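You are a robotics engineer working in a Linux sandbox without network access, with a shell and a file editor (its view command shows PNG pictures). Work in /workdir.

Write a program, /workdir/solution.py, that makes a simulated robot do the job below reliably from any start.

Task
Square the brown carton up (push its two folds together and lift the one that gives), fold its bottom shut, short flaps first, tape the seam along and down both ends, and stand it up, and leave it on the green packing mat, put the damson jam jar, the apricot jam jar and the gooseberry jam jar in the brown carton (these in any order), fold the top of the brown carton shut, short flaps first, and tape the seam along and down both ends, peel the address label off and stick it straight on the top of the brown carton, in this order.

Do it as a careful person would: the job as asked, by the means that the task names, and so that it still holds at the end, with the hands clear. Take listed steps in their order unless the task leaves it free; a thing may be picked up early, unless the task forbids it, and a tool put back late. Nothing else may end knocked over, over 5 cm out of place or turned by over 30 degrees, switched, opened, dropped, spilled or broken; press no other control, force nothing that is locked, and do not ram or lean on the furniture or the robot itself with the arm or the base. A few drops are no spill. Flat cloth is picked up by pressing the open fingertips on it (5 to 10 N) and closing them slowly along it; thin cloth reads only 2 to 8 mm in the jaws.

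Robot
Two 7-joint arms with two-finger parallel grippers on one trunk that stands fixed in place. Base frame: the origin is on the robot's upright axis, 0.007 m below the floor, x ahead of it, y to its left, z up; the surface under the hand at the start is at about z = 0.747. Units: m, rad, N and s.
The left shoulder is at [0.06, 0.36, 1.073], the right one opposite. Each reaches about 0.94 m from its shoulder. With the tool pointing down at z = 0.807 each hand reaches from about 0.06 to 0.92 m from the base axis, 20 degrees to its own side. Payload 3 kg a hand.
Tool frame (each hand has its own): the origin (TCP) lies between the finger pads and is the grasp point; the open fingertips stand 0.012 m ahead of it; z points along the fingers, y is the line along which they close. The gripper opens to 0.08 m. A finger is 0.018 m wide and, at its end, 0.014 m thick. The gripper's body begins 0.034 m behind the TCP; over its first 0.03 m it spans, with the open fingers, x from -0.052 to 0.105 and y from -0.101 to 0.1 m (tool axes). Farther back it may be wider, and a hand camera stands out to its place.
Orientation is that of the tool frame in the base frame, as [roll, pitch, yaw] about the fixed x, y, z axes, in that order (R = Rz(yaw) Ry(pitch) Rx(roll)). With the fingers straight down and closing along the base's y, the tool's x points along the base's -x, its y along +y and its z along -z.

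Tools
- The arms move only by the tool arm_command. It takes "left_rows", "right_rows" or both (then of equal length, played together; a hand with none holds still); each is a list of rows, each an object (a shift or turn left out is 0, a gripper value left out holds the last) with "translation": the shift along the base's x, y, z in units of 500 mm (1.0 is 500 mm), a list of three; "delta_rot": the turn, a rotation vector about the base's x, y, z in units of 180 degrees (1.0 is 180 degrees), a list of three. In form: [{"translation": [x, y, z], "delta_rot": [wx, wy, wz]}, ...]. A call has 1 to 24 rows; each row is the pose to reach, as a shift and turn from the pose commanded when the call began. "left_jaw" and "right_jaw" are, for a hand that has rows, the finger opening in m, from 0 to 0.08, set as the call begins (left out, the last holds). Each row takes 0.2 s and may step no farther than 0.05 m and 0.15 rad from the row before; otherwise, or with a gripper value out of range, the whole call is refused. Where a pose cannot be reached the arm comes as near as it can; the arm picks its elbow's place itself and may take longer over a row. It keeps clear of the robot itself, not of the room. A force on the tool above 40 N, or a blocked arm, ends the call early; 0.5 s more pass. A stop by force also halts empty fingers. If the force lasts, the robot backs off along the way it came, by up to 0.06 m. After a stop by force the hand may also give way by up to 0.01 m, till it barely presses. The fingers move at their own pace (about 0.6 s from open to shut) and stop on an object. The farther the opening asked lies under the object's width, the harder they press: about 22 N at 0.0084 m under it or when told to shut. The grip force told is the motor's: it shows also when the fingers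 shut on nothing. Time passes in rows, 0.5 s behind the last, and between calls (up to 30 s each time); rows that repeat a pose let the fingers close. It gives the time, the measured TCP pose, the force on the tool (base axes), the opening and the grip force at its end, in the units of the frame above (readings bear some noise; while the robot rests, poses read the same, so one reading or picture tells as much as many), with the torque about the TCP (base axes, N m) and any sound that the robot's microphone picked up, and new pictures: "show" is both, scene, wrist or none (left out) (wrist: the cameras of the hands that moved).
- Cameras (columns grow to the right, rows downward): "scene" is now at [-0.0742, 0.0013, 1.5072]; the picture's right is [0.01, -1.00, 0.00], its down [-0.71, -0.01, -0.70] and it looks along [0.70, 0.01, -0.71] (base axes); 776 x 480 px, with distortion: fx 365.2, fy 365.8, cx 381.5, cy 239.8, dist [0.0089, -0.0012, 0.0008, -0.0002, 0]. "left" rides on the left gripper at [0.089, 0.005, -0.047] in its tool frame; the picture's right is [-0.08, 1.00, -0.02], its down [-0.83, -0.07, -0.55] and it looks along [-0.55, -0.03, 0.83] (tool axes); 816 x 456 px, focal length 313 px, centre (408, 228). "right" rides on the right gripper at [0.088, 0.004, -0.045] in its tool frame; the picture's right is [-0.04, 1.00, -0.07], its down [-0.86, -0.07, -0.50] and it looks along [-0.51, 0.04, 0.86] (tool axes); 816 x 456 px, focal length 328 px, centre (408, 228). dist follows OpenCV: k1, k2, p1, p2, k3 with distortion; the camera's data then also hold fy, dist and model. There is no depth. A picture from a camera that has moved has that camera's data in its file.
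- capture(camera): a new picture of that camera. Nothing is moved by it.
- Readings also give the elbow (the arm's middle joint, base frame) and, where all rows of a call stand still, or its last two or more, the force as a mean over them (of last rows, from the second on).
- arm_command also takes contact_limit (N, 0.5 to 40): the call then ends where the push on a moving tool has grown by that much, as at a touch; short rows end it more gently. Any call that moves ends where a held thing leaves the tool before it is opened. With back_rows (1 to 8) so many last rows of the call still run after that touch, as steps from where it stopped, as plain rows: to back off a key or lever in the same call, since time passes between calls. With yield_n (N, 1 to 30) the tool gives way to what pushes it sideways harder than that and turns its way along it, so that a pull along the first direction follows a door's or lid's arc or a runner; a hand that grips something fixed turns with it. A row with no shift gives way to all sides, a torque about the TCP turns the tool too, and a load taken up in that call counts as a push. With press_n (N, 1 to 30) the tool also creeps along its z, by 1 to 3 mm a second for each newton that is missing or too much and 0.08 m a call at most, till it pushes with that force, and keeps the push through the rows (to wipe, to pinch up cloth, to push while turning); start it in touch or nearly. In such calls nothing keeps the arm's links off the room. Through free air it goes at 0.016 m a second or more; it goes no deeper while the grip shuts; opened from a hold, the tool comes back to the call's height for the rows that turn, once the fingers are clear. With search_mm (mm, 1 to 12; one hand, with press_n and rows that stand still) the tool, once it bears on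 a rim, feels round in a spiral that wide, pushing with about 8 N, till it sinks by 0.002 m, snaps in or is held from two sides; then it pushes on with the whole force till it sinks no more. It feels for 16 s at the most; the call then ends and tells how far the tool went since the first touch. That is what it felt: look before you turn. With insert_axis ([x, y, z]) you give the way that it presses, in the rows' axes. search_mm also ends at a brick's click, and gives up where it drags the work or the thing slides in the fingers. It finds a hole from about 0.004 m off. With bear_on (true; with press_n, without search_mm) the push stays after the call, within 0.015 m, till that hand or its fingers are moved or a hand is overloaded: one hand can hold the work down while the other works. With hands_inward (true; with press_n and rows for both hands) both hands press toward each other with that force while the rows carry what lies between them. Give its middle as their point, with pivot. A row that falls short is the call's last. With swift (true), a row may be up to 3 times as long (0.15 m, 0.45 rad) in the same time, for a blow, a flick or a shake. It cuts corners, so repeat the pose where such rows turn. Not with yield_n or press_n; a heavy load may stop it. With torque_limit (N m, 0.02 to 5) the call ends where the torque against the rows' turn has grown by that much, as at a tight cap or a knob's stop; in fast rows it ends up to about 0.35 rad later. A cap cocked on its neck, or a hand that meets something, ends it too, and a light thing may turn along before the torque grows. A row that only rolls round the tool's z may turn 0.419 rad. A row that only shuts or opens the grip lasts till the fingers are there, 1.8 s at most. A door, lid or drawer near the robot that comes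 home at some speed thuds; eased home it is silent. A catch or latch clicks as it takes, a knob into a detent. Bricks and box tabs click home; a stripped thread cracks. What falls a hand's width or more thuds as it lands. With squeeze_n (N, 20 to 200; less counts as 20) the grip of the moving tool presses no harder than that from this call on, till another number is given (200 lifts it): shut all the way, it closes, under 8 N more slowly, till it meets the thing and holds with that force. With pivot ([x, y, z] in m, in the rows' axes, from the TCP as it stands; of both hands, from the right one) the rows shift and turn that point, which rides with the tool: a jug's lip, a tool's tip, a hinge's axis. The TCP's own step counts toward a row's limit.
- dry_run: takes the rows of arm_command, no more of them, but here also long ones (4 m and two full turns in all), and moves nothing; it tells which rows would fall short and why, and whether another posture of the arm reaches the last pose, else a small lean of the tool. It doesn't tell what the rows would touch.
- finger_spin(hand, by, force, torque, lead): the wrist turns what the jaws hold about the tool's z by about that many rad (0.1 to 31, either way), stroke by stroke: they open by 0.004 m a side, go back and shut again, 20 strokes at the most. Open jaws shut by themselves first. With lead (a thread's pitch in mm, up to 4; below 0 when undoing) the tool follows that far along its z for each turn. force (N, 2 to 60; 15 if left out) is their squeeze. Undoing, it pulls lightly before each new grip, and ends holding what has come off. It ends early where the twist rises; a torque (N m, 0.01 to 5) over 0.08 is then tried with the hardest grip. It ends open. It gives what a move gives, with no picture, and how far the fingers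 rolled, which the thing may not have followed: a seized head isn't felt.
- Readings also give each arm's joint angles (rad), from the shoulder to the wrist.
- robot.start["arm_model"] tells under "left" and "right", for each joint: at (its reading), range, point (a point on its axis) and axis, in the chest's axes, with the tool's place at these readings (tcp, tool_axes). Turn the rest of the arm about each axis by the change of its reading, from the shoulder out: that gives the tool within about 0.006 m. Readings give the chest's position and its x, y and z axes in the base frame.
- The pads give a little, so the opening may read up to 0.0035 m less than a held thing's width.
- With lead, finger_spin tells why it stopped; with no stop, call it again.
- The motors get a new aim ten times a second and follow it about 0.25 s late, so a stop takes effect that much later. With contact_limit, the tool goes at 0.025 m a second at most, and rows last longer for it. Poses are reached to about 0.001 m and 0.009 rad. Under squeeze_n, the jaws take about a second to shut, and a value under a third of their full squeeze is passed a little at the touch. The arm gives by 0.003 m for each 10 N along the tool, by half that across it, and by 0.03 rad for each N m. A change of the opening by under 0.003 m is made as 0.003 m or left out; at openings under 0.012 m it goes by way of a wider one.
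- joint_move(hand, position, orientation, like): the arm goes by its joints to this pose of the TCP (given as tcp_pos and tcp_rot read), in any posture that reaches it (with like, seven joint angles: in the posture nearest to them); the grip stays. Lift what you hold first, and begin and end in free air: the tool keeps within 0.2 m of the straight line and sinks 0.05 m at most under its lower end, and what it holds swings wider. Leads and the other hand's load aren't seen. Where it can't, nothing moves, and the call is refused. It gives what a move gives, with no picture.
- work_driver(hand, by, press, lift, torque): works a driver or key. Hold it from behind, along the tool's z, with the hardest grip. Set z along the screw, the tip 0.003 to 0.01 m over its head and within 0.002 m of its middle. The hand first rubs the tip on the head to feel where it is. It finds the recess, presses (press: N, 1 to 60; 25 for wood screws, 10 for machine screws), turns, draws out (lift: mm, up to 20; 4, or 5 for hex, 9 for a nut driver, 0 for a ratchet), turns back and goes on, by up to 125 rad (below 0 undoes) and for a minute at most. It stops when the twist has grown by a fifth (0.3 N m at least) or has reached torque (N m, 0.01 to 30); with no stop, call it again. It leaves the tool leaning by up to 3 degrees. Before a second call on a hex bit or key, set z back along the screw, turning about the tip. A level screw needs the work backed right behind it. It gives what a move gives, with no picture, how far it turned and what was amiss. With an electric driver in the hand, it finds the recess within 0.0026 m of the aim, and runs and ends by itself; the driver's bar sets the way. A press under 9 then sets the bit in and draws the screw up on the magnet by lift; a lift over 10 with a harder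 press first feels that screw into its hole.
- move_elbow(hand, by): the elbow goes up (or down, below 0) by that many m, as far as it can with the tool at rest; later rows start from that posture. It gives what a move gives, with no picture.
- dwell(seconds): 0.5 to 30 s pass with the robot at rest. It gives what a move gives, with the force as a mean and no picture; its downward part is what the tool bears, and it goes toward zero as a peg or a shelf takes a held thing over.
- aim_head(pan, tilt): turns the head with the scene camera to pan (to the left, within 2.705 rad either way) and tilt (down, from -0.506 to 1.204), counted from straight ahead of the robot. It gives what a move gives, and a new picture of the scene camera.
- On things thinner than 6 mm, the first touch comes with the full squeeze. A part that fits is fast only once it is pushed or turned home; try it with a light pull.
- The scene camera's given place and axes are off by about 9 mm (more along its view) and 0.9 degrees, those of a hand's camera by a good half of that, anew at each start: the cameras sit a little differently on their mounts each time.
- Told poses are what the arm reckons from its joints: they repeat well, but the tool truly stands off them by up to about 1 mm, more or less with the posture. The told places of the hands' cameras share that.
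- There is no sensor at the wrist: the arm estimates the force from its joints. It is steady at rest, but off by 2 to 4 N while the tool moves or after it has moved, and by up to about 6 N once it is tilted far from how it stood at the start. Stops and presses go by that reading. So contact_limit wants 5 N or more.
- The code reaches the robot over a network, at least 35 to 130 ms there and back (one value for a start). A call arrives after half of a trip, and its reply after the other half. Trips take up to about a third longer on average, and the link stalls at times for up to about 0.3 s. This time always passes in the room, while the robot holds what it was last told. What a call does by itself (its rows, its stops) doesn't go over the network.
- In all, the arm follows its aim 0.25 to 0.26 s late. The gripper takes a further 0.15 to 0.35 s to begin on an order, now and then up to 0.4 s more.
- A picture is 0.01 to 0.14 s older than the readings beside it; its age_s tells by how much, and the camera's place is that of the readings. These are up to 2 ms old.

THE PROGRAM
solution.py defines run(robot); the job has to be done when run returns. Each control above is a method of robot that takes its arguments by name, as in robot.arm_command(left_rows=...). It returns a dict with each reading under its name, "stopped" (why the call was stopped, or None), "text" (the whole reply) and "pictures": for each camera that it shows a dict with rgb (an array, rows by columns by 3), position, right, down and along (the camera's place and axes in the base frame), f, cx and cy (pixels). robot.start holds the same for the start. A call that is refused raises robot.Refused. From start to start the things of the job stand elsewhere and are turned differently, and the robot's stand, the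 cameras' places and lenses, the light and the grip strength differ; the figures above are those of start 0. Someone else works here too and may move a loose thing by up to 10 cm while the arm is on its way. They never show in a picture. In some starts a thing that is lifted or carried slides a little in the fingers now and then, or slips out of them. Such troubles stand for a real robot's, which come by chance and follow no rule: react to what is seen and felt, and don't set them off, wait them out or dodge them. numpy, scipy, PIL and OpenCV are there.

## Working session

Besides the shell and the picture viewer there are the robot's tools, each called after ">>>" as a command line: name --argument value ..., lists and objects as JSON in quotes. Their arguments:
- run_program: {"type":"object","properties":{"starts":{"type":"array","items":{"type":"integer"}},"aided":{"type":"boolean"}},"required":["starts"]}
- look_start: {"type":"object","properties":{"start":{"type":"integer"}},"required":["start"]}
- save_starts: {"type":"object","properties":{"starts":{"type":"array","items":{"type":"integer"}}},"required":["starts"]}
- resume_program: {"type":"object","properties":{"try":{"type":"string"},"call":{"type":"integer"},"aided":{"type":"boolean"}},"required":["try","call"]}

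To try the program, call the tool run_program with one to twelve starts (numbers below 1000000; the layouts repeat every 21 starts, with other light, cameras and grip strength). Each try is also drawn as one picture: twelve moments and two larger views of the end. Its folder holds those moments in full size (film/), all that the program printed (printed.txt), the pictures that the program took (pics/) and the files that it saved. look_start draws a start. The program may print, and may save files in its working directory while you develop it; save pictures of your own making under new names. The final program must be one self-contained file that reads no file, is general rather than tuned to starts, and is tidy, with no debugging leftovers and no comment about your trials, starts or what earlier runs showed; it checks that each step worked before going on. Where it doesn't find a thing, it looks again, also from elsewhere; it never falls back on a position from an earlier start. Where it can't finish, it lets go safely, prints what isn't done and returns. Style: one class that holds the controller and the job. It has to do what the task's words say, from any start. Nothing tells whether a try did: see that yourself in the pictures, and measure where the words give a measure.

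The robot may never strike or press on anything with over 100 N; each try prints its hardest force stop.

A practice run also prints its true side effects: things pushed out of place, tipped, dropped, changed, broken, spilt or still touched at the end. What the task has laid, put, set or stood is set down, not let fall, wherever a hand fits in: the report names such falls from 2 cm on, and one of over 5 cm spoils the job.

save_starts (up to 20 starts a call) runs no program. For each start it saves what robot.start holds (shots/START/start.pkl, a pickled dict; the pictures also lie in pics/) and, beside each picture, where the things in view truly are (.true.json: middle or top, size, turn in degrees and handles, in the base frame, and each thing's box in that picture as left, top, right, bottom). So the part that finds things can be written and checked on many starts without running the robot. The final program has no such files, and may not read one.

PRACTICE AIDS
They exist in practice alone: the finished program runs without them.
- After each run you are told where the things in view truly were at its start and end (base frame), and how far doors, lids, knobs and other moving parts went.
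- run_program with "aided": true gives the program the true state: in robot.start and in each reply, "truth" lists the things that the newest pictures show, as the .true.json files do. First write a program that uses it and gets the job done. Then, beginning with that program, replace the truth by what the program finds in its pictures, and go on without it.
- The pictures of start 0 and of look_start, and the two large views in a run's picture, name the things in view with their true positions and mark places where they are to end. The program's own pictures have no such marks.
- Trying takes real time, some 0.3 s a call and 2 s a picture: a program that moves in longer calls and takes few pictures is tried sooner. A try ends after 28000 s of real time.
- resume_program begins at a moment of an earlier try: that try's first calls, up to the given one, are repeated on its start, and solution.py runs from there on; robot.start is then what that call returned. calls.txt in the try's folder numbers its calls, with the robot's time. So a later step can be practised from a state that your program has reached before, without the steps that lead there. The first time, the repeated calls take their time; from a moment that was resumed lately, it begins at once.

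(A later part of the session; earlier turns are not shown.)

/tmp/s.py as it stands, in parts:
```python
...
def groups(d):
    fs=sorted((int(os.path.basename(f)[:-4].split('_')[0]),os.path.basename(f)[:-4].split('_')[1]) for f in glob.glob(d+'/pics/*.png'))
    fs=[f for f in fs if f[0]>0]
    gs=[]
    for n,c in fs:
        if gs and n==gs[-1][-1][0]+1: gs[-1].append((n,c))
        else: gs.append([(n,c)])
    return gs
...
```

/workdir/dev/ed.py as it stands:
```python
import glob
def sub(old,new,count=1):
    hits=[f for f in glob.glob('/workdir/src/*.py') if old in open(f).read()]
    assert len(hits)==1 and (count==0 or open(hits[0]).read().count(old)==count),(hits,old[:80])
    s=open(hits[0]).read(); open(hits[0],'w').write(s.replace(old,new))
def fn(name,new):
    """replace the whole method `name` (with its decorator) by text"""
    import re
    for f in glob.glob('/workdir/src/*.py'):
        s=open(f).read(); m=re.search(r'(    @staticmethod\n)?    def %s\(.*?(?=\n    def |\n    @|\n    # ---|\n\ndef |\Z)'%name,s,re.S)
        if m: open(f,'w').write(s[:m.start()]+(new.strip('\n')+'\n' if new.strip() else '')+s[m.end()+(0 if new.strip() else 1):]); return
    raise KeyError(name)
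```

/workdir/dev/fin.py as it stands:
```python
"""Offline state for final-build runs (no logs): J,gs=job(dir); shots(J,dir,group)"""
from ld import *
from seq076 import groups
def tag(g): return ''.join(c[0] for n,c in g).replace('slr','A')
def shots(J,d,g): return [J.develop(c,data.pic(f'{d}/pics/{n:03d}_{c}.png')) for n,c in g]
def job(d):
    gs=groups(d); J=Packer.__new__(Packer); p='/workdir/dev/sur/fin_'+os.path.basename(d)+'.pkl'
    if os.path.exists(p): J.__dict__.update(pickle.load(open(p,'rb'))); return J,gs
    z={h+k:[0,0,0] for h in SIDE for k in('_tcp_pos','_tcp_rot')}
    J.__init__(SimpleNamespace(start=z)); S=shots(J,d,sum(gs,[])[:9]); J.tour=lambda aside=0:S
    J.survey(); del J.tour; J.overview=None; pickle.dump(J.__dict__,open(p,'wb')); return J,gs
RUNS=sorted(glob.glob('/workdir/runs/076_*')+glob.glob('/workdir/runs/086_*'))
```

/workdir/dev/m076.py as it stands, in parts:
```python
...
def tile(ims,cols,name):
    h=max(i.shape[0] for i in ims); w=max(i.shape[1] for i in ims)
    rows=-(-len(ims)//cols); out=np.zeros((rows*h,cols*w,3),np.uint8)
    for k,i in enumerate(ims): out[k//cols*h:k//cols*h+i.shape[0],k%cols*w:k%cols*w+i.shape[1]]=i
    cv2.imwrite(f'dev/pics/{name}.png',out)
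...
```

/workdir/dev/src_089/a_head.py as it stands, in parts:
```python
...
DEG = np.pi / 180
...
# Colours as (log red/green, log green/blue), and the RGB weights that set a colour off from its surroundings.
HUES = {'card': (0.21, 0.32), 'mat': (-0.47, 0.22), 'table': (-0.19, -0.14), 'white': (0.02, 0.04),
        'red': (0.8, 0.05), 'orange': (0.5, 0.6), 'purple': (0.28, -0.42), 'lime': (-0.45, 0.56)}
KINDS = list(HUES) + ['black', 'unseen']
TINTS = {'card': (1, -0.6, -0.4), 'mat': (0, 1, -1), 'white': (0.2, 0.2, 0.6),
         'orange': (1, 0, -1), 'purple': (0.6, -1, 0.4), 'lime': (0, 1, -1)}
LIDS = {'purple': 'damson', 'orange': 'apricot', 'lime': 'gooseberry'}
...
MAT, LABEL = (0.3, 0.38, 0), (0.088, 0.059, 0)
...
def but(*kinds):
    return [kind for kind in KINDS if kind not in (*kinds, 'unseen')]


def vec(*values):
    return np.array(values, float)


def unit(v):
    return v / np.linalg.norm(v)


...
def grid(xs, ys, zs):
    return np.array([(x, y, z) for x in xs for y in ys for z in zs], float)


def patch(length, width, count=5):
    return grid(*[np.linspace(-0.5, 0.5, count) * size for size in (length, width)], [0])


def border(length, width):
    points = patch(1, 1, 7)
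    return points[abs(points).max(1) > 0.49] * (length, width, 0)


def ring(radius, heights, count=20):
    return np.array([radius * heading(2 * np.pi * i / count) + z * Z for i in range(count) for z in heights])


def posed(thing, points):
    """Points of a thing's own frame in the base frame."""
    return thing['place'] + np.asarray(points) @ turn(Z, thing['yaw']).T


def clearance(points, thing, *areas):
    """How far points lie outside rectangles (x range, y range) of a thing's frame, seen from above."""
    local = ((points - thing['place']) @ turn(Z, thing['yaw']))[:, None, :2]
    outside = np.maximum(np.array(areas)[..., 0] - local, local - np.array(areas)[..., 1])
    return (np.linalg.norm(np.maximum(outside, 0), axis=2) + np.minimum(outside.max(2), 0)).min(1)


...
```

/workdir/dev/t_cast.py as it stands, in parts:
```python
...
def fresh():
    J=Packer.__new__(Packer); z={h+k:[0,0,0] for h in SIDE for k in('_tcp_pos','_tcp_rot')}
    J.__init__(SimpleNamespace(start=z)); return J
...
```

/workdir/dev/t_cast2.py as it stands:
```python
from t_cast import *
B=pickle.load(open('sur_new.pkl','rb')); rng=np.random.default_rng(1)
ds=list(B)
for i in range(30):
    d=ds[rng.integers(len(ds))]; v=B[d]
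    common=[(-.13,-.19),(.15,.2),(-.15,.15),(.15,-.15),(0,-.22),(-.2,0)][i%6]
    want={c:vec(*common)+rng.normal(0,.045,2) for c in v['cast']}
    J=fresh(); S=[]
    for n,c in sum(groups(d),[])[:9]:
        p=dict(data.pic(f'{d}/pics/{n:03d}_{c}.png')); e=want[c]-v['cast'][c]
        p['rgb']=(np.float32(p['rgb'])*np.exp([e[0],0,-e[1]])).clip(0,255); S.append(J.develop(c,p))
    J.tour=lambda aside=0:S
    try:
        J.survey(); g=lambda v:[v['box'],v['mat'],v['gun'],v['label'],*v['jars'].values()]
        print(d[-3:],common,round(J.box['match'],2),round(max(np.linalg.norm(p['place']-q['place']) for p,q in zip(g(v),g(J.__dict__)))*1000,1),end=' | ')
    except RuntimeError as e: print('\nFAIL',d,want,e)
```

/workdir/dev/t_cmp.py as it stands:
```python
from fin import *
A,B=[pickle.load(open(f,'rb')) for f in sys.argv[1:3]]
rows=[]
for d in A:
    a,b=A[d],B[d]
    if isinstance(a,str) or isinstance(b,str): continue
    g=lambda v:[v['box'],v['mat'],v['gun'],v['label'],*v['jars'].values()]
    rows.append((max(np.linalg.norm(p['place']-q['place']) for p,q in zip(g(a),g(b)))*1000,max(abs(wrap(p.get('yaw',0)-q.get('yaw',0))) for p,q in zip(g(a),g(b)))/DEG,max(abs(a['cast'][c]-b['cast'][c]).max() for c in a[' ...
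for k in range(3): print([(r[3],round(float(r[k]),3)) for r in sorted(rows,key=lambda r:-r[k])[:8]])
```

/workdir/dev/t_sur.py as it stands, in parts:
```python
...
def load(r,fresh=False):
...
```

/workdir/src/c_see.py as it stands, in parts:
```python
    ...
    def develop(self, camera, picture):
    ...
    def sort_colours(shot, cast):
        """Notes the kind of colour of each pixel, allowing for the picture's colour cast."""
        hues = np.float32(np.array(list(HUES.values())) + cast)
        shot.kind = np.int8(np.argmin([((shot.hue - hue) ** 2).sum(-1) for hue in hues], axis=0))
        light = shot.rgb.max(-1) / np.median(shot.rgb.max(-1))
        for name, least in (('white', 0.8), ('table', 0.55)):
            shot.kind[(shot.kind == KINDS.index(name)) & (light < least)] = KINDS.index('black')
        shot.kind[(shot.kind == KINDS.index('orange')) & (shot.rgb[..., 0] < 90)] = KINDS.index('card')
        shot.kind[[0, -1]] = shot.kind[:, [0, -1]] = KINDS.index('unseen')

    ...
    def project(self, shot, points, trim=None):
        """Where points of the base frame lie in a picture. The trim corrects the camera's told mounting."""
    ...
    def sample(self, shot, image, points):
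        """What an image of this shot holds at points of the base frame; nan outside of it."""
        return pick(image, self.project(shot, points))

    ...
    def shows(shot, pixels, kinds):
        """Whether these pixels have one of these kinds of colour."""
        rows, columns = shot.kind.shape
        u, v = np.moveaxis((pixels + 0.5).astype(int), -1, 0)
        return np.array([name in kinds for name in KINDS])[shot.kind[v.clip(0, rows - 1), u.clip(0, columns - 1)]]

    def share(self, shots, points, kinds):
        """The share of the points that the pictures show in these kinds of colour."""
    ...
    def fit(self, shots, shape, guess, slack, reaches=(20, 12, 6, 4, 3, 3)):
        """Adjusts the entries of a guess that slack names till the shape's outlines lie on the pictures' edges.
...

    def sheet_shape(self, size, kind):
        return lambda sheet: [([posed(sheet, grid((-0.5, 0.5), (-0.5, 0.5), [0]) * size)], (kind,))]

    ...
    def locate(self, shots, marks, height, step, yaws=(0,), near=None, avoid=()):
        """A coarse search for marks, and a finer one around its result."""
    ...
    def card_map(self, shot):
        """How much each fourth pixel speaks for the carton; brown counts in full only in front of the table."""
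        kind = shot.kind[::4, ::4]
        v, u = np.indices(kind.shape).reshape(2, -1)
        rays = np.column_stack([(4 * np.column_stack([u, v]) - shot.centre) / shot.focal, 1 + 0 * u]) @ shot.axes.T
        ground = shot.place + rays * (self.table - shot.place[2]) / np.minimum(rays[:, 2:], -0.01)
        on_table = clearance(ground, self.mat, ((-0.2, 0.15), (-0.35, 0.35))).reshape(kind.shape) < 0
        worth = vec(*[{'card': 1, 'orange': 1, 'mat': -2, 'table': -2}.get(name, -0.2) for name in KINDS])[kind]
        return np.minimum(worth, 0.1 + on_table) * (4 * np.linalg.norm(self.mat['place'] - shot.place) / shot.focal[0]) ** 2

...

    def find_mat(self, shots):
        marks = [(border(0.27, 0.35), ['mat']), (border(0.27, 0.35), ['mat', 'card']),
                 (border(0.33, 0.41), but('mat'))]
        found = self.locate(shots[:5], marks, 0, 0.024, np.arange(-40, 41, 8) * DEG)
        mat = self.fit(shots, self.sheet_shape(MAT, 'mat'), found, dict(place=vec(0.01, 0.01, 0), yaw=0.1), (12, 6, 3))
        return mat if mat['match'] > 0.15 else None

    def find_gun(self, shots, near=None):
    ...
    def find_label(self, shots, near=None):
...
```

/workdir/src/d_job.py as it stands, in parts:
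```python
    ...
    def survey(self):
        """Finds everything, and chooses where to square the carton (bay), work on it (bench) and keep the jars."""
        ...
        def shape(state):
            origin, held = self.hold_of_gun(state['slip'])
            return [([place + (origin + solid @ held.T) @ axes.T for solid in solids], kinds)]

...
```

```bash
cd /workdir/dev; export OMP_NUM_THREADS=1; cat > t_hue.py <<'E'
from t_cast import *
B=pickle.load(open('sur_new.pkl','rb')); H={k:[] for k in('mat','table','white','red','purple','orange','lime')}; SH={k:[] for k in H}
for d,v in B.items():
    J=fresh(); J.__dict__.update(v); g=sum(groups(d),[]); S=shots(J,d,[g[0],g[3],g[4]])
    P=dict(mat=posed(J.mat,border(.28,.36)),table=posed(J.mat,grid(np.linspace(-.18,.1,5),np.r_[-.62,-.56,-.5,.45,.5,.56,.62],[0])),white=posed(J.label,border(.075,.048)),
           red=posed(J.gun,ring(0.02,[0.054],8)),**{k:J.jars[k]['place']+ring(.012,[0],8) for k in LIDS})
    out=clearance(P['mat'],{'place':posed(J.box,-0.07*Y),'yaw':J.box['yaw']},((-.12,.12),(-.175,.175)))>.006; P['mat']=P['mat'][out]
    for k in H:
        H[k].append(np.nanmedian([J.sample(s,s.hue,P[k])-J.cast[s.camera] for s in S],(0,1))); SH[k].append(float(J.share(S,P[k],[k])))
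for k in H:
    h=np.array(H[k]); me=vec(*HUES[k])
    marg=min(((((me+vec(*o))/2-h.mean(0))@unit(vec(*o)-me))/(h@unit(vec(*o)-me)).std(),n) for n,o in HUES.items() if n!=k)
    print(k,HUES[k],h.mean(0),h.std(0),'margin sd %.1f to %s'%marg,'least shares',[(list(B)[i][-3:],round(SH[k][i],2)) for i in np.argsort(SH[k])[:4]])
E
timeout 170 python3 t_hue.py
```

```text
mat (-0.47, 0.22) [-0.505  0.219] [0.075 0.077] margin sd 2.3 to lime least shares [('124', 0.37), ('t82', 0.6), ('t90', 0.65), ('111', 0.67)]
table (-0.19, -0.14) [-0.235 -0.153] [0.061 0.079] margin sd 2.6 to mat least shares [('129', 0.63), ('150', 0.7), ('185', 0.74), ('166', 0.74)]
white (0.02, 0.04) [0.012 0.014] [0.019 0.04 ] margin sd 3.5 to table least shares [('t96', 0.71), ('142', 0.79), ('136', 0.81), ('t94', 0.85)]
red (0.8, 0.05) [0.904 0.061] [0.147 0.116] margin sd 3.0 to purple least shares [('157', 0.32), ('t94', 0.48), ('113', 0.48), ('112', 0.52)]
purple (0.28, -0.42) [ 0.338 -0.526] [0.041 0.064] margin sd 5.6 to white least shares [('t85', 0.65), ('t92', 0.65), ('t99', 0.65), ('106', 0.65)]
orange (0.5, 0.6) [0.543 0.721] [0.045 0.165] margin sd 2.5 to card least shares [('140', 0.32), ('119', 0.36), ('t78', 0.48), ('113', 0.56)]
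lime (-0.45, 0.56) [-0.479  0.512] [0.048 0.063] margin sd 1.9 to mat least shares [('142', 0.36), ('121', 0.48), ('115', 0.48), ('111', 0.48)]
```

```bash
cd /workdir/dev; export OMP_NUM_THREADS=1; cat >> t_hue.py <<'E'
pickle.dump((list(B),H,SH),open('hues.pkl','wb'))
im=np.full((760,900,3),255,np.uint8); f=lambda h:(int((h[0]+.9)*400),int((1.1-h[1])*400))
v,u=np.indices(im.shape[:2]); hh=np.dstack([u/400-.9,1.1-v/400]); K=np.argmin([((hh-h)**2).sum(-1) for h in HUES.values()],0)
PAL=np.uint8([(60,120,170),(60,140,40),(170,110,60),(150,150,150),(30,30,220),(0,140,255),(170,40,140),(0,220,120)])
im=np.uint8(PAL[K]*.2+204)
for k in H:
    for h in H[k]: cv2.circle(im,f(h),2,tuple(map(int,PAL[KINDS.index(k)])),-1)
for k,h in HUES.items(): cv2.drawMarker(im,f(h),(0,0,0),0,10); cv2.putText(im,k,f(vec(*h)+.02),0,.5,(0,0,0))
cv2.imwrite('pics/hues.png',im)
E
timeout 300 python3 t_hue.py >/dev/null; grep -n "'mat'\|'table'\|'lime'\|'black'\|'white'" ../src/[bd]_*.py
```

```text
../src/d_job.py:73:        changed = (self.shows(before, pixels, ['table', 'mat']) & self.shows(now, pixels, ['card'])
../src/d_job.py:74:                   | self.shows(before, pixels, ['card']) & self.shows(now, pixels, ['mat']))
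../src/d_job.py:113:        self.mat = self.seek('mat', self.find_mat, shots)
../src/d_job.py:142:        bare = self.share(shots, (spots[:, None] + ring(0.05, [0], 8))[:, :, None], ['table']).min(1)
../src/d_job.py:704:        marks = [(patch(0.07, 0.044, 3), ['white']), (border(0.11, 0.08), but('white'))]
../src/d_job.py:706:        label = self.settle(self.shots, self.sheet_shape(LABEL, 'white'), found)
```

View /workdir/dev/pics/hues.png

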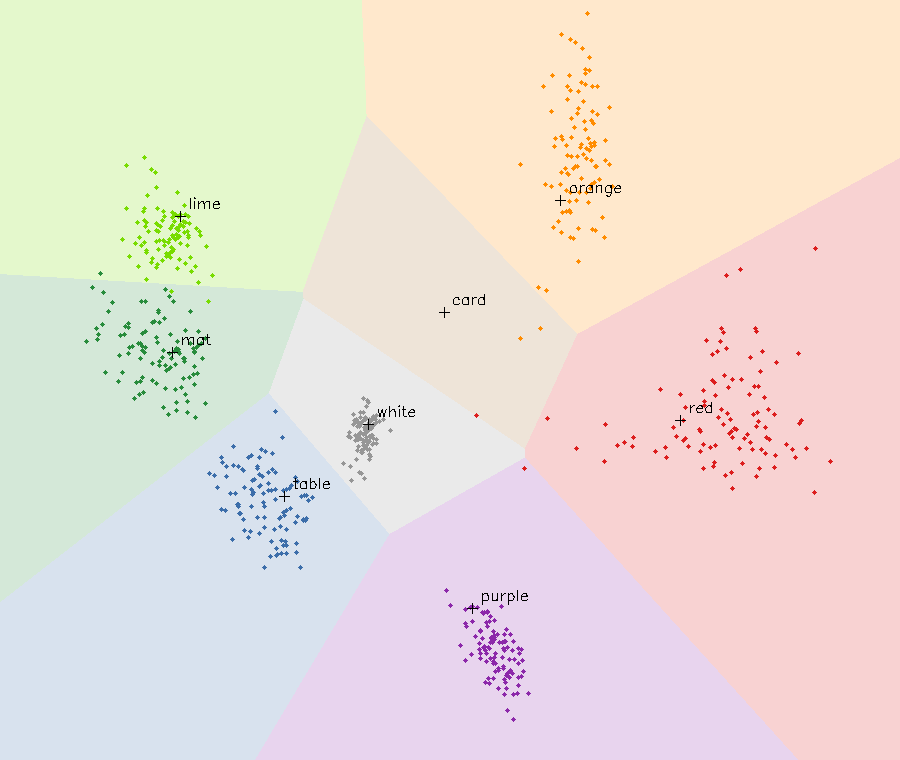

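```bash
cd /workdir/dev; export OMP_NUM_THREADS=1; python3 - <<'E'
from ed import *
sub("""KINDS = list(HUES) + ['black', 'unseen']
""","""KINDS, GREENS = list(HUES) + ['black', 'unseen'], ('mat', 'lime')
""")
sub("""        shot.kind[[0, -1]] =""","""        shot.kind[shot.rgb.min(-1) > 205] = KINDS.index('white')
        shot.kind[[0, -1]] =""")
sub("""    def sheet_shape(self, size, kind):
        return lambda sheet: [([posed(sheet, grid((-0.5, 0.5), (-0.5, 0.5), [0]) * size)], (kind,))]""",
"""    def sheet_shape(self, size, *kinds):
        return lambda sheet: [([posed(sheet, grid((-0.5, 0.5), (-0.5, 0.5), [0]) * size)], kinds)]""")
sub("""{'card': 1, 'orange': 1, 'mat': -2, 'table': -2}.get(name, -0.2)""","""dict(card=1, orange=1, mat=-2, lime=-2, table=-2).get(name, -0.2)""")
fn('find_mat','''
    def find_mat(self, shots):
        marks = [(border(0.27, 0.35), GREENS), (border(0.27, 0.35), [*GREENS, 'card']), (border(0.33, 0.41), but(*GREENS))]
        found = self.locate(shots[:5], marks, 0, 0.024, np.arange(-40, 41, 8) * DEG)
        mat = self.fit(shots, self.sheet_shape(MAT, *GREENS), found, dict(place=vec(0.01, 0.01, 0), yaw=0.1), (12, 6, 3))
        return mat if mat['match'] > 0.15 else None
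''')
sub("""self.shows(before, pixels, ['table', 'mat'])""","""self.shows(before, pixels, ['table', *GREENS])""")
sub("""self.shows(now, pixels, ['mat']))""","""self.shows(now, pixels, GREENS))""")
E
cat > t_cast3.py <<'E'
from t_cast import *
B=pickle.load(open('sur_new.pkl','rb')); ds,H,_=pickle.load(open('hues.pkl','rb'))
lay={int(d.split('start')[-1])%21:d for d in ds}
cases=eval(sys.argv[1])
for kind,want in cases:
  print('\n==',kind,want)
  for L,d in sorted(lay.items()):
    v=B[d]; K=fresh(); K.__dict__.update(v); J=fresh(); S=[]; e=vec(*want)-H[kind][ds.index(d)]
    for n,c in sum(groups(d),[])[:9]:
        p=dict(data.pic(f'{d}/pics/{n:03d}_{c}.png')); s=K.develop(c,p)
        m=np.uint8(np.isin(s.kind,[KINDS.index(k) for k in(GREENS if kind=='mat' else [kind])]))
        cv2.fillConvexPoly(m,cv2.convexHull(np.int32(K.project(s,K.jars['lime']['place']+ring(.0215,(0,-.016)))*16)),0,shift=4)
        m=cv2.GaussianBlur(np.float32(m),(0,0),.7)[...,None]
        p['rgb']=(np.float32(p['rgb'])*np.exp(m*vec(e[0],0,-e[1]))).clip(0,255); S.append(J.develop(c,p))
    J.tour=lambda aside=0:S
    try:
        J.survey(); g=lambda v:[v['box'],v['mat'],v['gun'],v['label'],*v['jars'].values()]
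        print(d[-3:],'m%.2f j%.2f e%.1f s%.0f'%(J.mat['match'],J.jars['lime']['score'],max(np.linalg.norm(p['place']-q['place']) for p,q in zip(g(v),g(J.__dict__)))*1000,1000*max(np.linalg.norm(v['spots'][k]-J.spots[k]) for k in LIDS)),end=' | ',flush=True)
    except RuntimeError as e: print('FAIL',d[-3:],e,end=' | ')
E
timeout 570 python3 t_cast3.py "[('mat',(-.65,.45)),('table',(-.1,-.1)),('table',(-.26,.08))]"
```

```text
== mat (-0.65, 0.45)
168 m0.59 j0.37 e0.3 s0 | 169 m0.50 j0.18 e0.4 s0 | 170 m0.68 j0.25 e0.2 s0 | 171 m0.66 j0.23 e0.3 s10 | 172 m0.83 j0.24 e0.4 s0 | 173 m0.65 j0.27 e0.4 s1 | 153 m0.55 j0.24 e0.2 s0 | 154 m0.54 j0.40 e0.7 s0 | 155 m0.64 j0.36 e0.3 s0 | 177 m0.67 j0.37 e0.1 s0 | 157 m0.60 j0.26 e0.3 s0 | 158 m0.58 j0.38 e0.5 s0 | 159 m0.68 j0.20 e0.5 s0 | 160 m0.53 j0.28 e0.2 s0 | 161 m0.57 j0.20 e0.7 s0 | 162 m0.50 j0.20 e0.3 s1 | 163 m0.86 j0.28 e0.4 s0 | 185 m0.76 j0.16 e0.3 s0 | 165 m0.75 j0.17 e0.1 s0 | 166 m0.80 j0.28 e0.5 s1 | 167 m0.69 j0.35 e0.6 s0 | 
== table (-0.1, -0.1)
168 m0.58 j0.22 e0.9 s20 | 169 m0.50 j0.16 e0.3 s10 | 170 m0.64 j0.23 e0.7 s14 | 171 m0.62 j0.29 e0.5 s206 | 172 m0.77 j0.31 e0.3 s0 | 173 m0.44 j0.33 e1.8 s195 | 153 m0.55 j0.23 e0.3 s0 | 154 m0.54 j0.42 e3.0 s1 | 155 m0.62 j0.57 e0.4 s0 | 177 m0.67 j0.38 e0.2 s0 | 157 m0.60 j0.26 e0.9 s81 | 158 m0.59 j0.43 e0.4 s10 | 159 m0.66 j0.24 e1.0 s99 | 160 m0.49 j0.33 e0.7 s1 | 161 m0.57 j0.20 e0.3 s10 | 162 m0.49 j0.24 e0.2 s180 | 163 m0.79 j0.26 e0.6 s1 | 185 m0.75 j0.16 e0.2 s0 | 165 m0.75 j0.18 e0.5 s207 | 166 m0.87 j0.33 e0.1 s188 | 167 m0.67 j0.40 e0.2 s170 | 
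== table (-0.26, 0.08)
168 m0.28 j0.32 e2.9 s28 | 
```

```bash
cd /workdir; sed -n 418,800p src/d_job.py
```

```text
        self.require(self.achieve(turn_over, lambda: self.box['stance'] == 'upright', tries=6,
                                  others=['inverted', 'on end', 'on its side', 'upright']), 'the carton will not stand')
        self.achieve(lambda: self.slide_to(self.bench, X), lambda: self.is_at(self.bench, 0.005, 2))
        self.require(self.is_at(self.bench, 0.02, 8), 'the carton will not slide onto the mat')

    # ------------------------------------------------------------------ taping

    def gun_pose(self, gun, above=0.0):
        """The hand on the lying gun's handle, leaning back so that the handle's end is propped against it."""
        return posed(gun, HANDLE + above * vec(-0.3, 0, 1)), leaning(-heading(gun['yaw']), 17)

    def take_gun(self):
        def hover(gun):
            self.swing('right', self.gun_pose(gun, 0.16))
            self.move('right', self.gun_pose(gun, 0.1), jaw=0.08)

        self.gun = self.home_in('right', 'tape gun', self.find_gun, self.gun, hover)
        self.gun_home = self.gun_home or self.gun
        self.move('right', self.gun_pose(self.gun, 0.03), jaw=0.05, step=0.015)
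        self.move('right', self.gun_pose(self.gun), step=0.005, contact_limit=14)
        self.grasp('right', 0.016, 0.028)
        self.shift('right', 0.02 * Z, step=0.005)
        self.move('right', self.gun_pose(self.gun, 0.15), step=0.015)

    def hold_of_gun(self, slip=(0, 0, 0)):
        """The gun's origin and axes in the tool frame, after it slid by (x, z) and drooped in the fingers."""
        axes = leaning(-X, 17).T @ turn(Y, slip[2])
        return axes @ (vec(slip[0], 0, slip[1]) - HANDLE), axes

    def gauge_gun(self):
        """Sees from the side how far the gun has slid in the hand, if by more than the pictures' noise."""
        self.move('left', (self.aim['left'][0], leaning(Y, 50)))
        shots = self.look('scene', 'left')
        place, axes = self.pose('right')
        (solids, kinds), = self.gun_shape({'place': 0 * Z, 'yaw': 0})

        def shape(state):
            origin, held = self.hold_of_gun(state['slip'])
            return [([place + (origin + solid @ held.T) @ axes.T for solid in solids], kinds)]

        # With its handle's end propped against the hand, the gun droops as it sinks in the fingers.
        guesses = [{'slip': droop * vec(0, -0.09, 1)} for droop in (0, 0.1, 0.2)]
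        seen = max((self.fit(shots, shape, guess, {'slip': vec(0.005, 0.003, 0.04)}, (6, 4, 3, 3)) for guess in guesses),
                   key=lambda fitted: fitted['match'])
        return seen['slip'] * (seen['match'] > 0.2 and (abs(seen['slip']) > (0.007, 0.007, 0.06)).any())

    def roller_pose(self, slip, roller, axes):
        """The tool pose that puts the gun's roller there, with the gun's axes so."""
        origin, held = self.hold_of_gun(slip)
        return roller - axes @ held.T @ (origin + held @ ROLLER), axes @ held.T

    def return_gun(self):
        self.gun, self.gun_home = self.gun_home, None
        self.move('right', self.gun_pose(self.gun, 0.15), step=0.03, swivel=0.1)
        self.move('right', moved(self.gun_pose(self.gun), 0.03 * Z), step=0.02)
        self.move('right', self.gun_pose(self.gun), step=0.004, contact_limit=14)
        self.grip('right', 0.05)
        self.move('right', self.gun_pose(self.gun, 0.17), step=0.02)

    def lay_tape(self, end):
        """Lays tape up the far end, along the seam and down the near end while the left hand holds the flaps down.

        Tells whether it was heard to take all the way down both ends.
        """
        ahead, left = self.ahead_and_left()
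        top, slip, stuck = self.box['place'] + LID * Z, np.zeros(3), []

        def gun(along, height, pitch, aside=0.0):
            nose = ahead * np.cos(pitch * DEG) - Z * np.sin(pitch * DEG)
            return self.roller_pose(slip, top + along * ahead + height * Z - aside * left,
                                    np.column_stack([nose, np.cross(nose, left), -left]))

        def holder(along, aside, height, tilt=42, bearing=28):
            out = turn(Z, -bearing * DEG) @ -ahead
            return tip(top + along * ahead + aside * left + height * Z, leaning(out, tilt), 0.0085)

        def roll(*stages, step=0.004):
            self.move('right', *[gun(*stage) for stage in stages], step=step, swivel=0.06)

        def press_on(side, depth, pitch):
            """Presses the roller on one end, bit by bit and at last with a tap, till tape is heard to run off."""
            roll((0.126 * side - 0.003, -depth, pitch - 2), (0.121 * side - 0.002, -depth, pitch), step=0.008)
            idle = self.force('right')
            for distance in np.arange(0.115, 0.102, -0.003):
                roll((distance * side, -depth, pitch))
                if self.heard('rip') or (self.force('right') - idle) @ ahead * side > 8:
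                    break
            if not self.heard('rip'):
                roll(*[((distance + gap) * side, -depth, pitch) for gap in (0.01, 0.01, -0.005)], step=0.016)
            stuck.append(self.heard('rip'))
            roll((0.126 * side - 0.003, -depth, pitch - 2), step=0.008)

        self.move('right', gun(0.1, 0.1, 30, 0.22), step=0.025, swivel=0.1)
        slip = self.gauge_gun()
        if slip[2] > 0.15:
            raise InterruptedError('the gun has slid too far')
        self.swing('left', holder(-0.072, 0, 0.11, 37))
        self.check_unmoved()
        self.move('left', holder(-0.072, 0, 0.045), jaw=0.07, step=0.01)
        self.move('left', holder(-0.072, 0, 0.006), holder(-0.072, 0, -0.0078), jaw=0.044, step=0.006, softly=True)
        self.move('right', gun(0.13, 0.03, 72), gun(0.127, -0.015, 81), step=0.02, swivel=0.08)
        for depth in LEG[::-1]:
            press_on(1, depth, 87)
        roll((0.12, 0.022, 78), (0.092, 0.024, 82), (0.092, 0.017, 82), step=0.008)
        self.touch('right', 0.018)
        slip[0] += self.aim['right'][0][2] - gun(0.092, 0.0065, 82)[0][2]
        roll((-0.009, 0.0063, 82))
        self.box['flaps'][end] = np.pi / 2
        self.move('left', holder(-0.08, 0, 0.04), holder(-0.06, 0.11, 0.05, 35, 70), holder(0.04, 0.075, 0.03, 35, 90),
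                  jaw=0.08, step=0.02)
        self.move('left', *[holder(0.04, 0.062, height, 35, 90) for height in (0.006, -0.008)], step=0.008, softly=True)
        roll((-0.009, 0.0055, 82), (-0.097, 0.0067, 72))
        roll((-0.1, 0.022, 70), (-0.11, 0.022, 32), (-0.129, 0.016, 30), step=0.008)
        for depth in LEG:
            press_on(-1, depth, 32)
        roll((-0.145, -LEG[-1], 30), (-0.15, 0, 30, 0.1), (-0.1, 0.08, 30, 0.2), step=0.012)
        self.shift('left', 0.03 * Z, 0.14 * Z + 0.06 * left - 0.04 * ahead)
        return all(stuck)

    def tape_cover(self):
        """The share of the seam that shows more orange than the card to either side of it."""
        strips = posed(self.box, grid(np.linspace(-0.094, 0.094, 12), (-0.047, -0.011, 0.011, 0.047), [LID]))
        tints = [self.sample(shot, shot.hue, strips).sum(-1).reshape(-1, 4) @ vec(-0.5, 0.5, 0.5, -0.5)
                 for shot in self.shots]
        return (np.nan_to_num(tints).max(0) > 0.17).mean()

    def tape(self, end):
        for _ in range(3):
            self.require(any(self.attempt(self.take_gun) for _ in range(4)), 'the tape gun cannot be held')
            try:
                ends_taped = self.lay_tape(end)
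            except InterruptedError:
                ends_taped = False
                for hand in SIDE:
                    self.attempt(self.shift, hand, 0.05 * Z, vec(0, 0.1 * SIDE[hand], 0.14))
            if self.carries('right'):
                self.attempt(self.return_gun)
            self.inspect()
            if ends_taped and self.tape_cover() > 0.95:
                return
        self.require(self.tape_cover() > 0.8, 'the tape does not hold')

    # ------------------------------------------------------------------ filling and shutting

    def flare_long_flaps(self):
        def pose(hand, angle, radius=0.05, above=0.0):
            return self.flap_pose(hand, angle, radius, np.interp(angle, (-90, 0), (5, 18)), above, face=-1)

        self.move_both(pose, (18, 0.055, 0.05), jaw=0.08)
        self.check_unmoved()
        self.move_both(pose, (18, 0.055), step=0.02)
        self.move_both(pose, *[(angle,) for angle in range(0, -106, -15)], step=0.008)
        self.wait(5)
        self.box['flaps'][TOP, LONG] = -60 * DEG
        self.move_both(pose, (-90, 0.05, 0.03), (-60, 0.05, 0.14), step=0.015)

    def hold_far_flap(self):
        pose = self.pinch_pose(self.box, X, 0.035, 19)
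        self.move('right', moved(pose, 0.045 * Z - 0.01 * X), jaw=0.06)
        self.check_unmoved()
        self.move('right', pose, step=0.02)
        if self.box['flaps'][TOP, 1] < 25 * DEG:
            self.grasp('right', 0.0015, 0.008)

    def flare_near_flap(self):
        pose = partial(self.end_flap_pose, 'left', face=-1, tilt=19, aside=0.022, finger=-0.04)
        self.hold_far_flap()
        self.move('left', pose(-20, 0.055, 0.06), pose(14, 0.055, 0.035), pose(14, 0.055), jaw=0.08)
        self.move('left', *[pose(angle, 0.05) for angle in range(0, -106, -15)], step=0.008)
        self.wait(5)
        self.box['flaps'][TOP, 3] = -60 * DEG
        self.move('left', pose(-90, 0.05, 0.03), pose(-60, 0.05, 0.13), step=0.015)
        self.grip('right', 0.05)
        self.shift('right', vec(-0.01, 0, 0.045), vec(-0.08, -0.08, 0.11), step=0.02)

    def seat_pose(self, seat):
        return posed(self.box, vec(*seat, JAR_GRIP + 2.4 * BOARD - LID)), leaning(-self.ahead_and_left()[0], 0)

    def load_jar(self, kind, seat):
        down = self.seat_pose(seat)
        self.lift_jar(kind)
        self.shift('right', 0.08 * Z, step=0.025)
        self.move('right', moved(down, 0.17 * Z), moved(down, 0.11 * Z), step=0.025, swivel=0.1)
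        self.move('right', moved(down, 0.018 * Z), step=0.01)
        self.move('right', down, step=0.003)
        self.grip('right', self.reply['right_grip_width'] + 0.009)
        self.shift('right', 0.05 * Z, step=0.01)

    def jar_is_in(self, kind, seat):
        self.move('right', moved(self.seat_pose(seat), 0.165 * Z))
        inside = posed(self.box, patch(LENGTH - 0.04, WIDTH - 0.04, 21) + 0.01 * Z)
        return self.agreement(self.look('right'), [(ring(0.01, [0]), self.lid_colours(kind))], inside).max() > 0.8

    def fill(self):
        """Bends the top flaps out of the hand's way and sets the jars in."""
        for flare, which in ((self.flare_long_flaps, LONG), (self.flare_near_flap, 3)):
            self.require(self.achieve(flare, lambda: self.box['flaps'][TOP, which].max() < -40 * DEG, loose=TOP),
                         'the top flaps will not open')
        for kind, seat in zip(LIDS, ((-0.06, -0.014), (-0.002, 0.018), (0.046, -0.018))):
            for _ in range(4):
                self.attempt(self.load_jar, kind, seat)
                is_in = self.jar_is_in(kind, seat)
                self.inspect(loose=TOP)
                if is_in:
                    del self.jars[kind]
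                    break
            else:
                raise RuntimeError(f'the {LIDS[kind]} jar is not in the carton')

    def crease_top(self):
        """Folds the short flaps in and, while the far one is held down, the long flaps over them."""
        near = partial(self.end_flap_pose, 'left', face=1, tilt=20, aside=0.045, finger=-0.054)
        far = partial(self.end_flap_pose, 'right', face=1, tilt=17, aside=0.045, finger=0.04)
        rising = [(-72, 0.06), (-45, 0.056), (-20, 0.052), (0, 0.05)]
        self.hold_far_flap()
        self.move('left', near(-78, 0.085, 0.12), near(-78, 0.085), jaw=0.08)
        self.move('left', *[near(*stage) for stage in rising + [(30, 0.046), (60, 0.04), (75, 0.037), (91, 0.035)]],
                  step=0.008)
        self.grip('right', 0.08)
        self.move('right', *[far(*stage) for stage in ((0, 0.046), (20, 0.046), (45, 0.05), (70, 0.056), (82, 0.06),
                                                       (92, 0.06))], step=0.008)
        for hand in SIDE:
            self.shift(hand, 0.06 * Z, step=0.015)
            self.move(hand, self.flap_pose(hand, -78, 0.085, 10, 0.06), self.flap_pose(hand, -78, 0.085, 10))
            self.move(hand, *[self.flap_pose(hand, angle, radius, np.interp(angle, (-70, 0, 60), (10, 20, 23)))
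                              for angle, radius in rising + [(30, 0.048), (60, 0.045), (80, 0.045), (94, 0.045)]],
                      step=0.008, softly=True)
        self.wait(10)
        self.box['flaps'][TOP] = vec(47, 88, 47, 88) * DEG
        self.move_both(self.flap_pose, (70, 0.05, 22), (40, 0.05, 21), (0, 0.05, 20, 0.05), (0, 0.05, 20, 0.12), step=0.012)

    def shut_top(self):
        def is_folded():
            return self.box['flaps'][TOP, LONG].min() > 30 * DEG and self.box['flaps'][TOP, SHORT].min() > 5 * DEG

        self.require(self.achieve(self.crease_top, is_folded, loose=TOP), 'the top flaps will not fold')
        self.box['flaps'][TOP, SHORT] = np.pi / 2

    # ------------------------------------------------------------------ labelling

    def label_pose(self, thing, along, height, slope):
        """The fingertips, one above the other, sloping down along a label's length.

        The wrist cannot bend straight up from the forearm, so the fingers point a little to one side of it.
        """
        reach = self.label['place'] - SHOULDER * (1, -1, 1)
        off = wrap(self.label['yaw'] - np.arctan2(reach[1], reach[0]))
        side = 1 if off > -8 * DEG else -1
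        fingers = heading(thing['yaw']) * np.cos(slope * DEG) - Z * np.sin(slope * DEG)
        axes = frame(fingers, heading(thing['yaw'] + side * np.pi / 2)) @ turn(Y, max(22 * DEG - side * off, 0))
        return tip(posed(thing, vec(along, 0, height)), axes)

    def peel_label(self):
        def hover(label):
            self.swing('left', self.label_pose(label, -0.06, 0.13, 35))
            self.move('left', self.label_pose(label, -0.05, 0.08, 40), jaw=0.04)

        self.label = self.home_in('left', 'label', self.find_label, self.label, hover)
        pose = partial(self.label_pose, self.label)
        self.move('left', pose(-0.07, 0.02, 30), step=0.02)
        self.move('left', pose(-0.055, 0.007, 30), pose(-0.0275, 0.004, 30), step=0.008)
        self.grip('left', 0.012)
        self.grip('left', 0, squeeze=20)
        self.move('left', pose(-0.008, 0.1, 30), step=0.003)

    def lay_label(self):
        """Lays the label's free end on the carton, where the right hand holds it while the left comes off its glue."""
        ahead, left = self.ahead_and_left()
        spot = {**self.box, 'place': posed(self.box, vec(-0.036, 0.035, LID))}
        pose = partial(self.label_pose, spot, slope=35)
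        pin = tip(posed(spot, 0.034 * X), leaning(unit(ahead - left), 22, 2 * ahead - left))
        way = [moved(pin, shift) for shift in (0.17 * Z - 0.26 * left, 0.04 * Z + 0.01 * ahead - 0.12 * left, 0.025 * Z)]
        self.grip('left', 0, squeeze=20)
        self.move('left', moved(self.aim['left'], 0.04 * Z), pose(-0.017, 0.11), pose(-0.017, 0.055),
                  step=0.015, swivel=0.07)
        self.move('left', pose(-0.017, 0.042), pose(-0.025, 0.022), step=0.004)
        self.move('right', *way, jaw=0)
        self.move('right', moved(pin, 0.009 * Z), step=0.006)
        self.touch('right', 0.016)
        self.grip('left', 0.012)
        self.move('left', pose(-0.055, 0.032), step=0.003)
        self.move('right', *way[::-1], step=0.025)
        self.move('left', pose(-0.06, 0.16), step=0.02)

    def find_stuck_label(self):
        marks = [(patch(0.07, 0.044, 3), ['white']), (border(0.11, 0.08), but('white'))]
        found = self.locate(self.shots, marks, 2 * LID, 0.012, np.arange(-90, 90, 12) * DEG, self.box['place'])
        label = self.settle(self.shots, self.sheet_shape(LABEL, 'white'), found)
        return label if label['match'] > 0.4 else None

    def press_label(self, label):
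        axes = leaning(self.ahead_and_left()[1], 20)
        self.move('left', tip(label['place'] + 0.03 * Z, axes), jaw=0)
        for spot in posed(label, grid((0, 0.028, -0.028), (0, 0.018, -0.018), [0])):
            self.move('left', moved(self.aim['left'], 0.012 * Z), tip(spot + 0.007 * Z, axes), tip(spot - 0.003 * Z, axes),
                      step=0.01, softly=True)
        self.shift('left', 0.15 * Z)

    def stick_label(self):
        on_feeder, pressed = True, False
        for _ in range(4):
            label = self.find_stuck_label()
            if label:
                pressed = self.attempt(self.press_label, label)
            elif not on_feeder or self.attempt(self.peel_label):
                self.attempt(self.lay_label)
            self.inspect()
            if pressed:
                break
            on_feeder = self.find_label(self.shots, self.label['place'])
        label = self.find_stuck_label()
        self.require(pressed and label, 'the label is not on the carton')
        self.require(abs(wrap(label['yaw'] - self.box['yaw'], np.pi)) < 10 * DEG, 'the label is askew')

    # ------------------------------------------------------------------ the job

    def steps(self):
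        return [('make room', self.make_room), ('square the carton up', self.square_up),
                ('fold its bottom shut', self.shut_bottom), ('tape its bottom', partial(self.tape, BOTTOM)),
                ('stand it on the mat', self.stand_up), ('put the jars in', self.fill),
                ('fold its top shut', self.shut_top), ('tape its top', partial(self.tape, TOP)),
                ('stick the label on', self.stick_label)]

    def work(self):
        steps = self.steps()
        for index, (_, step) in enumerate(steps):
            try:
                step()
            except (RuntimeError, InterruptedError) as trouble:
                self.let_go()
                print(f'Not done ({trouble}):', ', '.join(name for name, _ in steps[index:]))
                return
        print('The carton is packed, taped and labelled.')


def run(robot):
    Packer(robot).work()
```

```bash
cd /workdir/dev; export OMP_NUM_THREADS=1; (python3 t_cast3.py "[('table',(-.26,.08))]" > t3.txt 2>&1; python3 t_cast2.py > t2.txt 2>&1; python3 t_cast.py sur_new2.pkl > t1.txt 2>&1; cat t3.txt; echo; grep -c FAIL t2.txt; grep FAIL t2.txt; sed -n 3p t1.txt; tail -7 t1.txt; python3 t_cmp.py sur_new.pkl sur_new2.pkl)
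```

```text
Still running in the background as job /tmp/bash_jobs.1000/48793baff0b2 (pid 20775).
```

```bash
cat /tmp/bash_jobs.1000/48793baff0b2/stdout /tmp/bash_jobs.1000/48793baff0b2/stderr
```

```text
== table (-0.26, 0.08)
168 m0.28 j0.32 e2.9 s28 | 169 m0.35 j0.11 e1.8 s21 | 170 m0.26 j0.21 e2.2 s9 | FAIL 171 the mat is not to be found | 172 m0.32 j0.29 e1.6 s2 | 173 m0.24 j0.31 e2.8 s158 | 153 m0.35 j0.21 e1.2 s2 | 154 m0.35 j0.42 e2.8 s178 | 155 m0.17 j0.54 e1.5 s9 | 177 m0.38 j0.38 e1.5 s4 | 157 m0.16 j0.22 e1.0 s188 | FAIL 158 the mat is not to be found | FAIL 159 the mat is not to be found | FAIL 160 the mat is not to be found | 161 m0.25 j0.15 e2.7 s7 | 162 m0.32 j0.17 e1.7 s185 | 163 m0.50 j0.23 e2.0 s10 | 185 m0.27 j0.15 e1.3 s13 | 165 m0.43 j0.18 e1.6 s195 | FAIL 166 the mat is not to be found | FAIL 167 the mat is not to be found | 
1
FAIL /workdir/runs/069_start119 {'scene': array([-0.185, -0.221]), 'left': array([-0.133, -0.233]), 'right': array([-0.134, -0.186])} the label is not to be found
[]
box [('140', 0.774), ('77', 0.78), ('98', 0.794), ('160', 0.799), ('94', 0.801), ('139', 0.803), ('119', 0.804)] median 0.863
mat [('141', 0.459), ('99', 0.486), ('162', 0.49), ('148', 0.491), ('78', 0.493), ('76', 0.494), ('127', 0.495)] median 0.64
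gun [('112', 0.557), ('172', 0.596), ('130', 0.625), ('68', 0.625), ('131', 0.626), ('135', 0.641), ('75', 0.642)] median 0.707
label [('123', 0.731), ('81', 0.741), ('168', 0.763), ('165', 0.767), ('75', 0.774), ('122', 0.777), ('160', 0.786)] median 0.919
purple [('87', 0.244), ('88', 0.254), ('108', 0.267), ('168', 0.272), ('77', 0.275), ('92', 0.282), ('135', 0.282)] median 0.419
orange [('78', 0.129), ('140', 0.13), ('77', 0.135), ('119', 0.139), ('151', 0.161), ('169', 0.166), ('161', 0.167)] median 0.376
lime [('127', 0.083), ('148', 0.095), ('164', 0.11), ('85', 0.117), ('122', 0.119), ('106', 0.13), ('143', 0.134)] median 0.299
[('142', 0.196), ('96', 0.167), ('154', 0.144), ('124', 0.077), ('185', 0.069), ('82', 0.036), ('107', 0.034), ('102', 0.026)]
[('96', 0.096), ('185', 0.037), ('107', 0.029), ('142', 0.029), ('154', 0.018), ('124', 0.017), ('86', 0.014), ('80', 0.013)]
[('68', 0.0), ('71', 0.0), ('74', 0.0), ('75', 0.0), ('76', 0.0), ('77', 0.0), ('78', 0.0), ('79', 0.0)]
```

```bash
cd /workdir/dev; export OMP_NUM_THREADS=1; python3 - <<'E'
from ed import *
sub("'mat': (-0.47, 0.22)","'mat': (-0.52, 0.22)")
E
cat > t_119.py <<'E'
from t_cast import *
B=pickle.load(open('sur_new.pkl','rb')); d='/workdir/runs/069_start119'; v=B[d]
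want={'scene': vec(-0.185, -0.221), 'left': vec(-0.133, -0.233), 'right': vec(-0.134, -0.186)}
PAL=np.uint8([(60,120,170),(60,140,40),(170,110,60),(240,240,240),(30,30,220),(0,140,255),(170,40,140),(60,255,120),(20,20,20),(128,128,128)]); ims=[]
for w in (v['cast'],want):
    J=fresh(); J.__dict__.update(v); J.cast=w; S=[]; lab=J.label; J.label=None
    for n,c in sum(groups(d),[])[:9]:
        p=dict(data.pic(f'{d}/pics/{n:03d}_{c}.png')); e=w[c]-v['cast'][c]
        p['rgb']=(np.float32(p['rgb'])*np.exp([e[0],0,-e[1]])).clip(0,255); S.append(J.develop(c,p))
    rim = grid((-0.01, 0.03, 0.06, 0.09), (-0.045, 0.045), [0])
    marks = [(patch(0.07, 0.044, 3), ['white']), (np.vstack([rim, 0.06 * X, 0.09 * X]), ['black']),(border(0.2, 0.2) + 0.04 * X, but('black'))]
    print([J.share(S[:5],posed(lab,p),k).round(2) for p,k in marks],J.find_label(S),lab)
    for s in S[:4]:
        c=tuple(map(float,J.project(s,lab['place']))); print(s.camera,J.sample(s,s.rgb,posed(lab,[[.03,.02,0],[.03,.045,0]])).round().ravel(),np.median(s.rgb.max(-1)))
    for s in (S[0],S[1],S[3]):
        c=tuple(map(float,J.project(s,lab['place'])))
        ims+=[cv2.getRectSubPix(i,(220,220),c) for i in(np.uint8(s.rgb[...,::-1]),PAL[s.kind])]
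tile(ims,6)
E
python3 t_119.py
```

```text
[np.float64(0.97), np.float64(0.94), np.float64(0.87)] {'place': array([0.648, 0.315, 0.824]), 'yaw': np.float64(0.21096096999562752), 'score': np.float64(0.7742976913662971), 'match': np.float64(0.9071729957805907)} {'place': array([0.648, 0.315, 0.824]), 'yaw': np.float64(0.21096096999562752), 'score': np.float64(0.7742976913662971), 'match': np.float64(0.9071729957805907)}
scene [205. 209. 214.  54.  59.  67.] 142.34247
left [254. 254. 254.  74.  74.  86.] 163.19592
right [nan nan nan nan nan nan] 144.44269
left [238. 228. 230.  60.  61.  70.] 135.30493
[np.float64(0.97), np.float64(0.38), np.float64(0.87)] None {'place': array([0.648, 0.315, 0.824]), 'yaw': np.float64(0.21096096999562752), 'score': np.float64(0.7742976913662971), 'match': np.float64(0.9071729957805907)}
scene [174. 209. 249.  46.  59.  83.] 164.41629
left [215. 254. 255.  63.  74. 114.] 183.16547
right [nan nan nan nan nan nan] 156.35306
left [202. 228. 255.  51.  61.  92.] 144.59392
```

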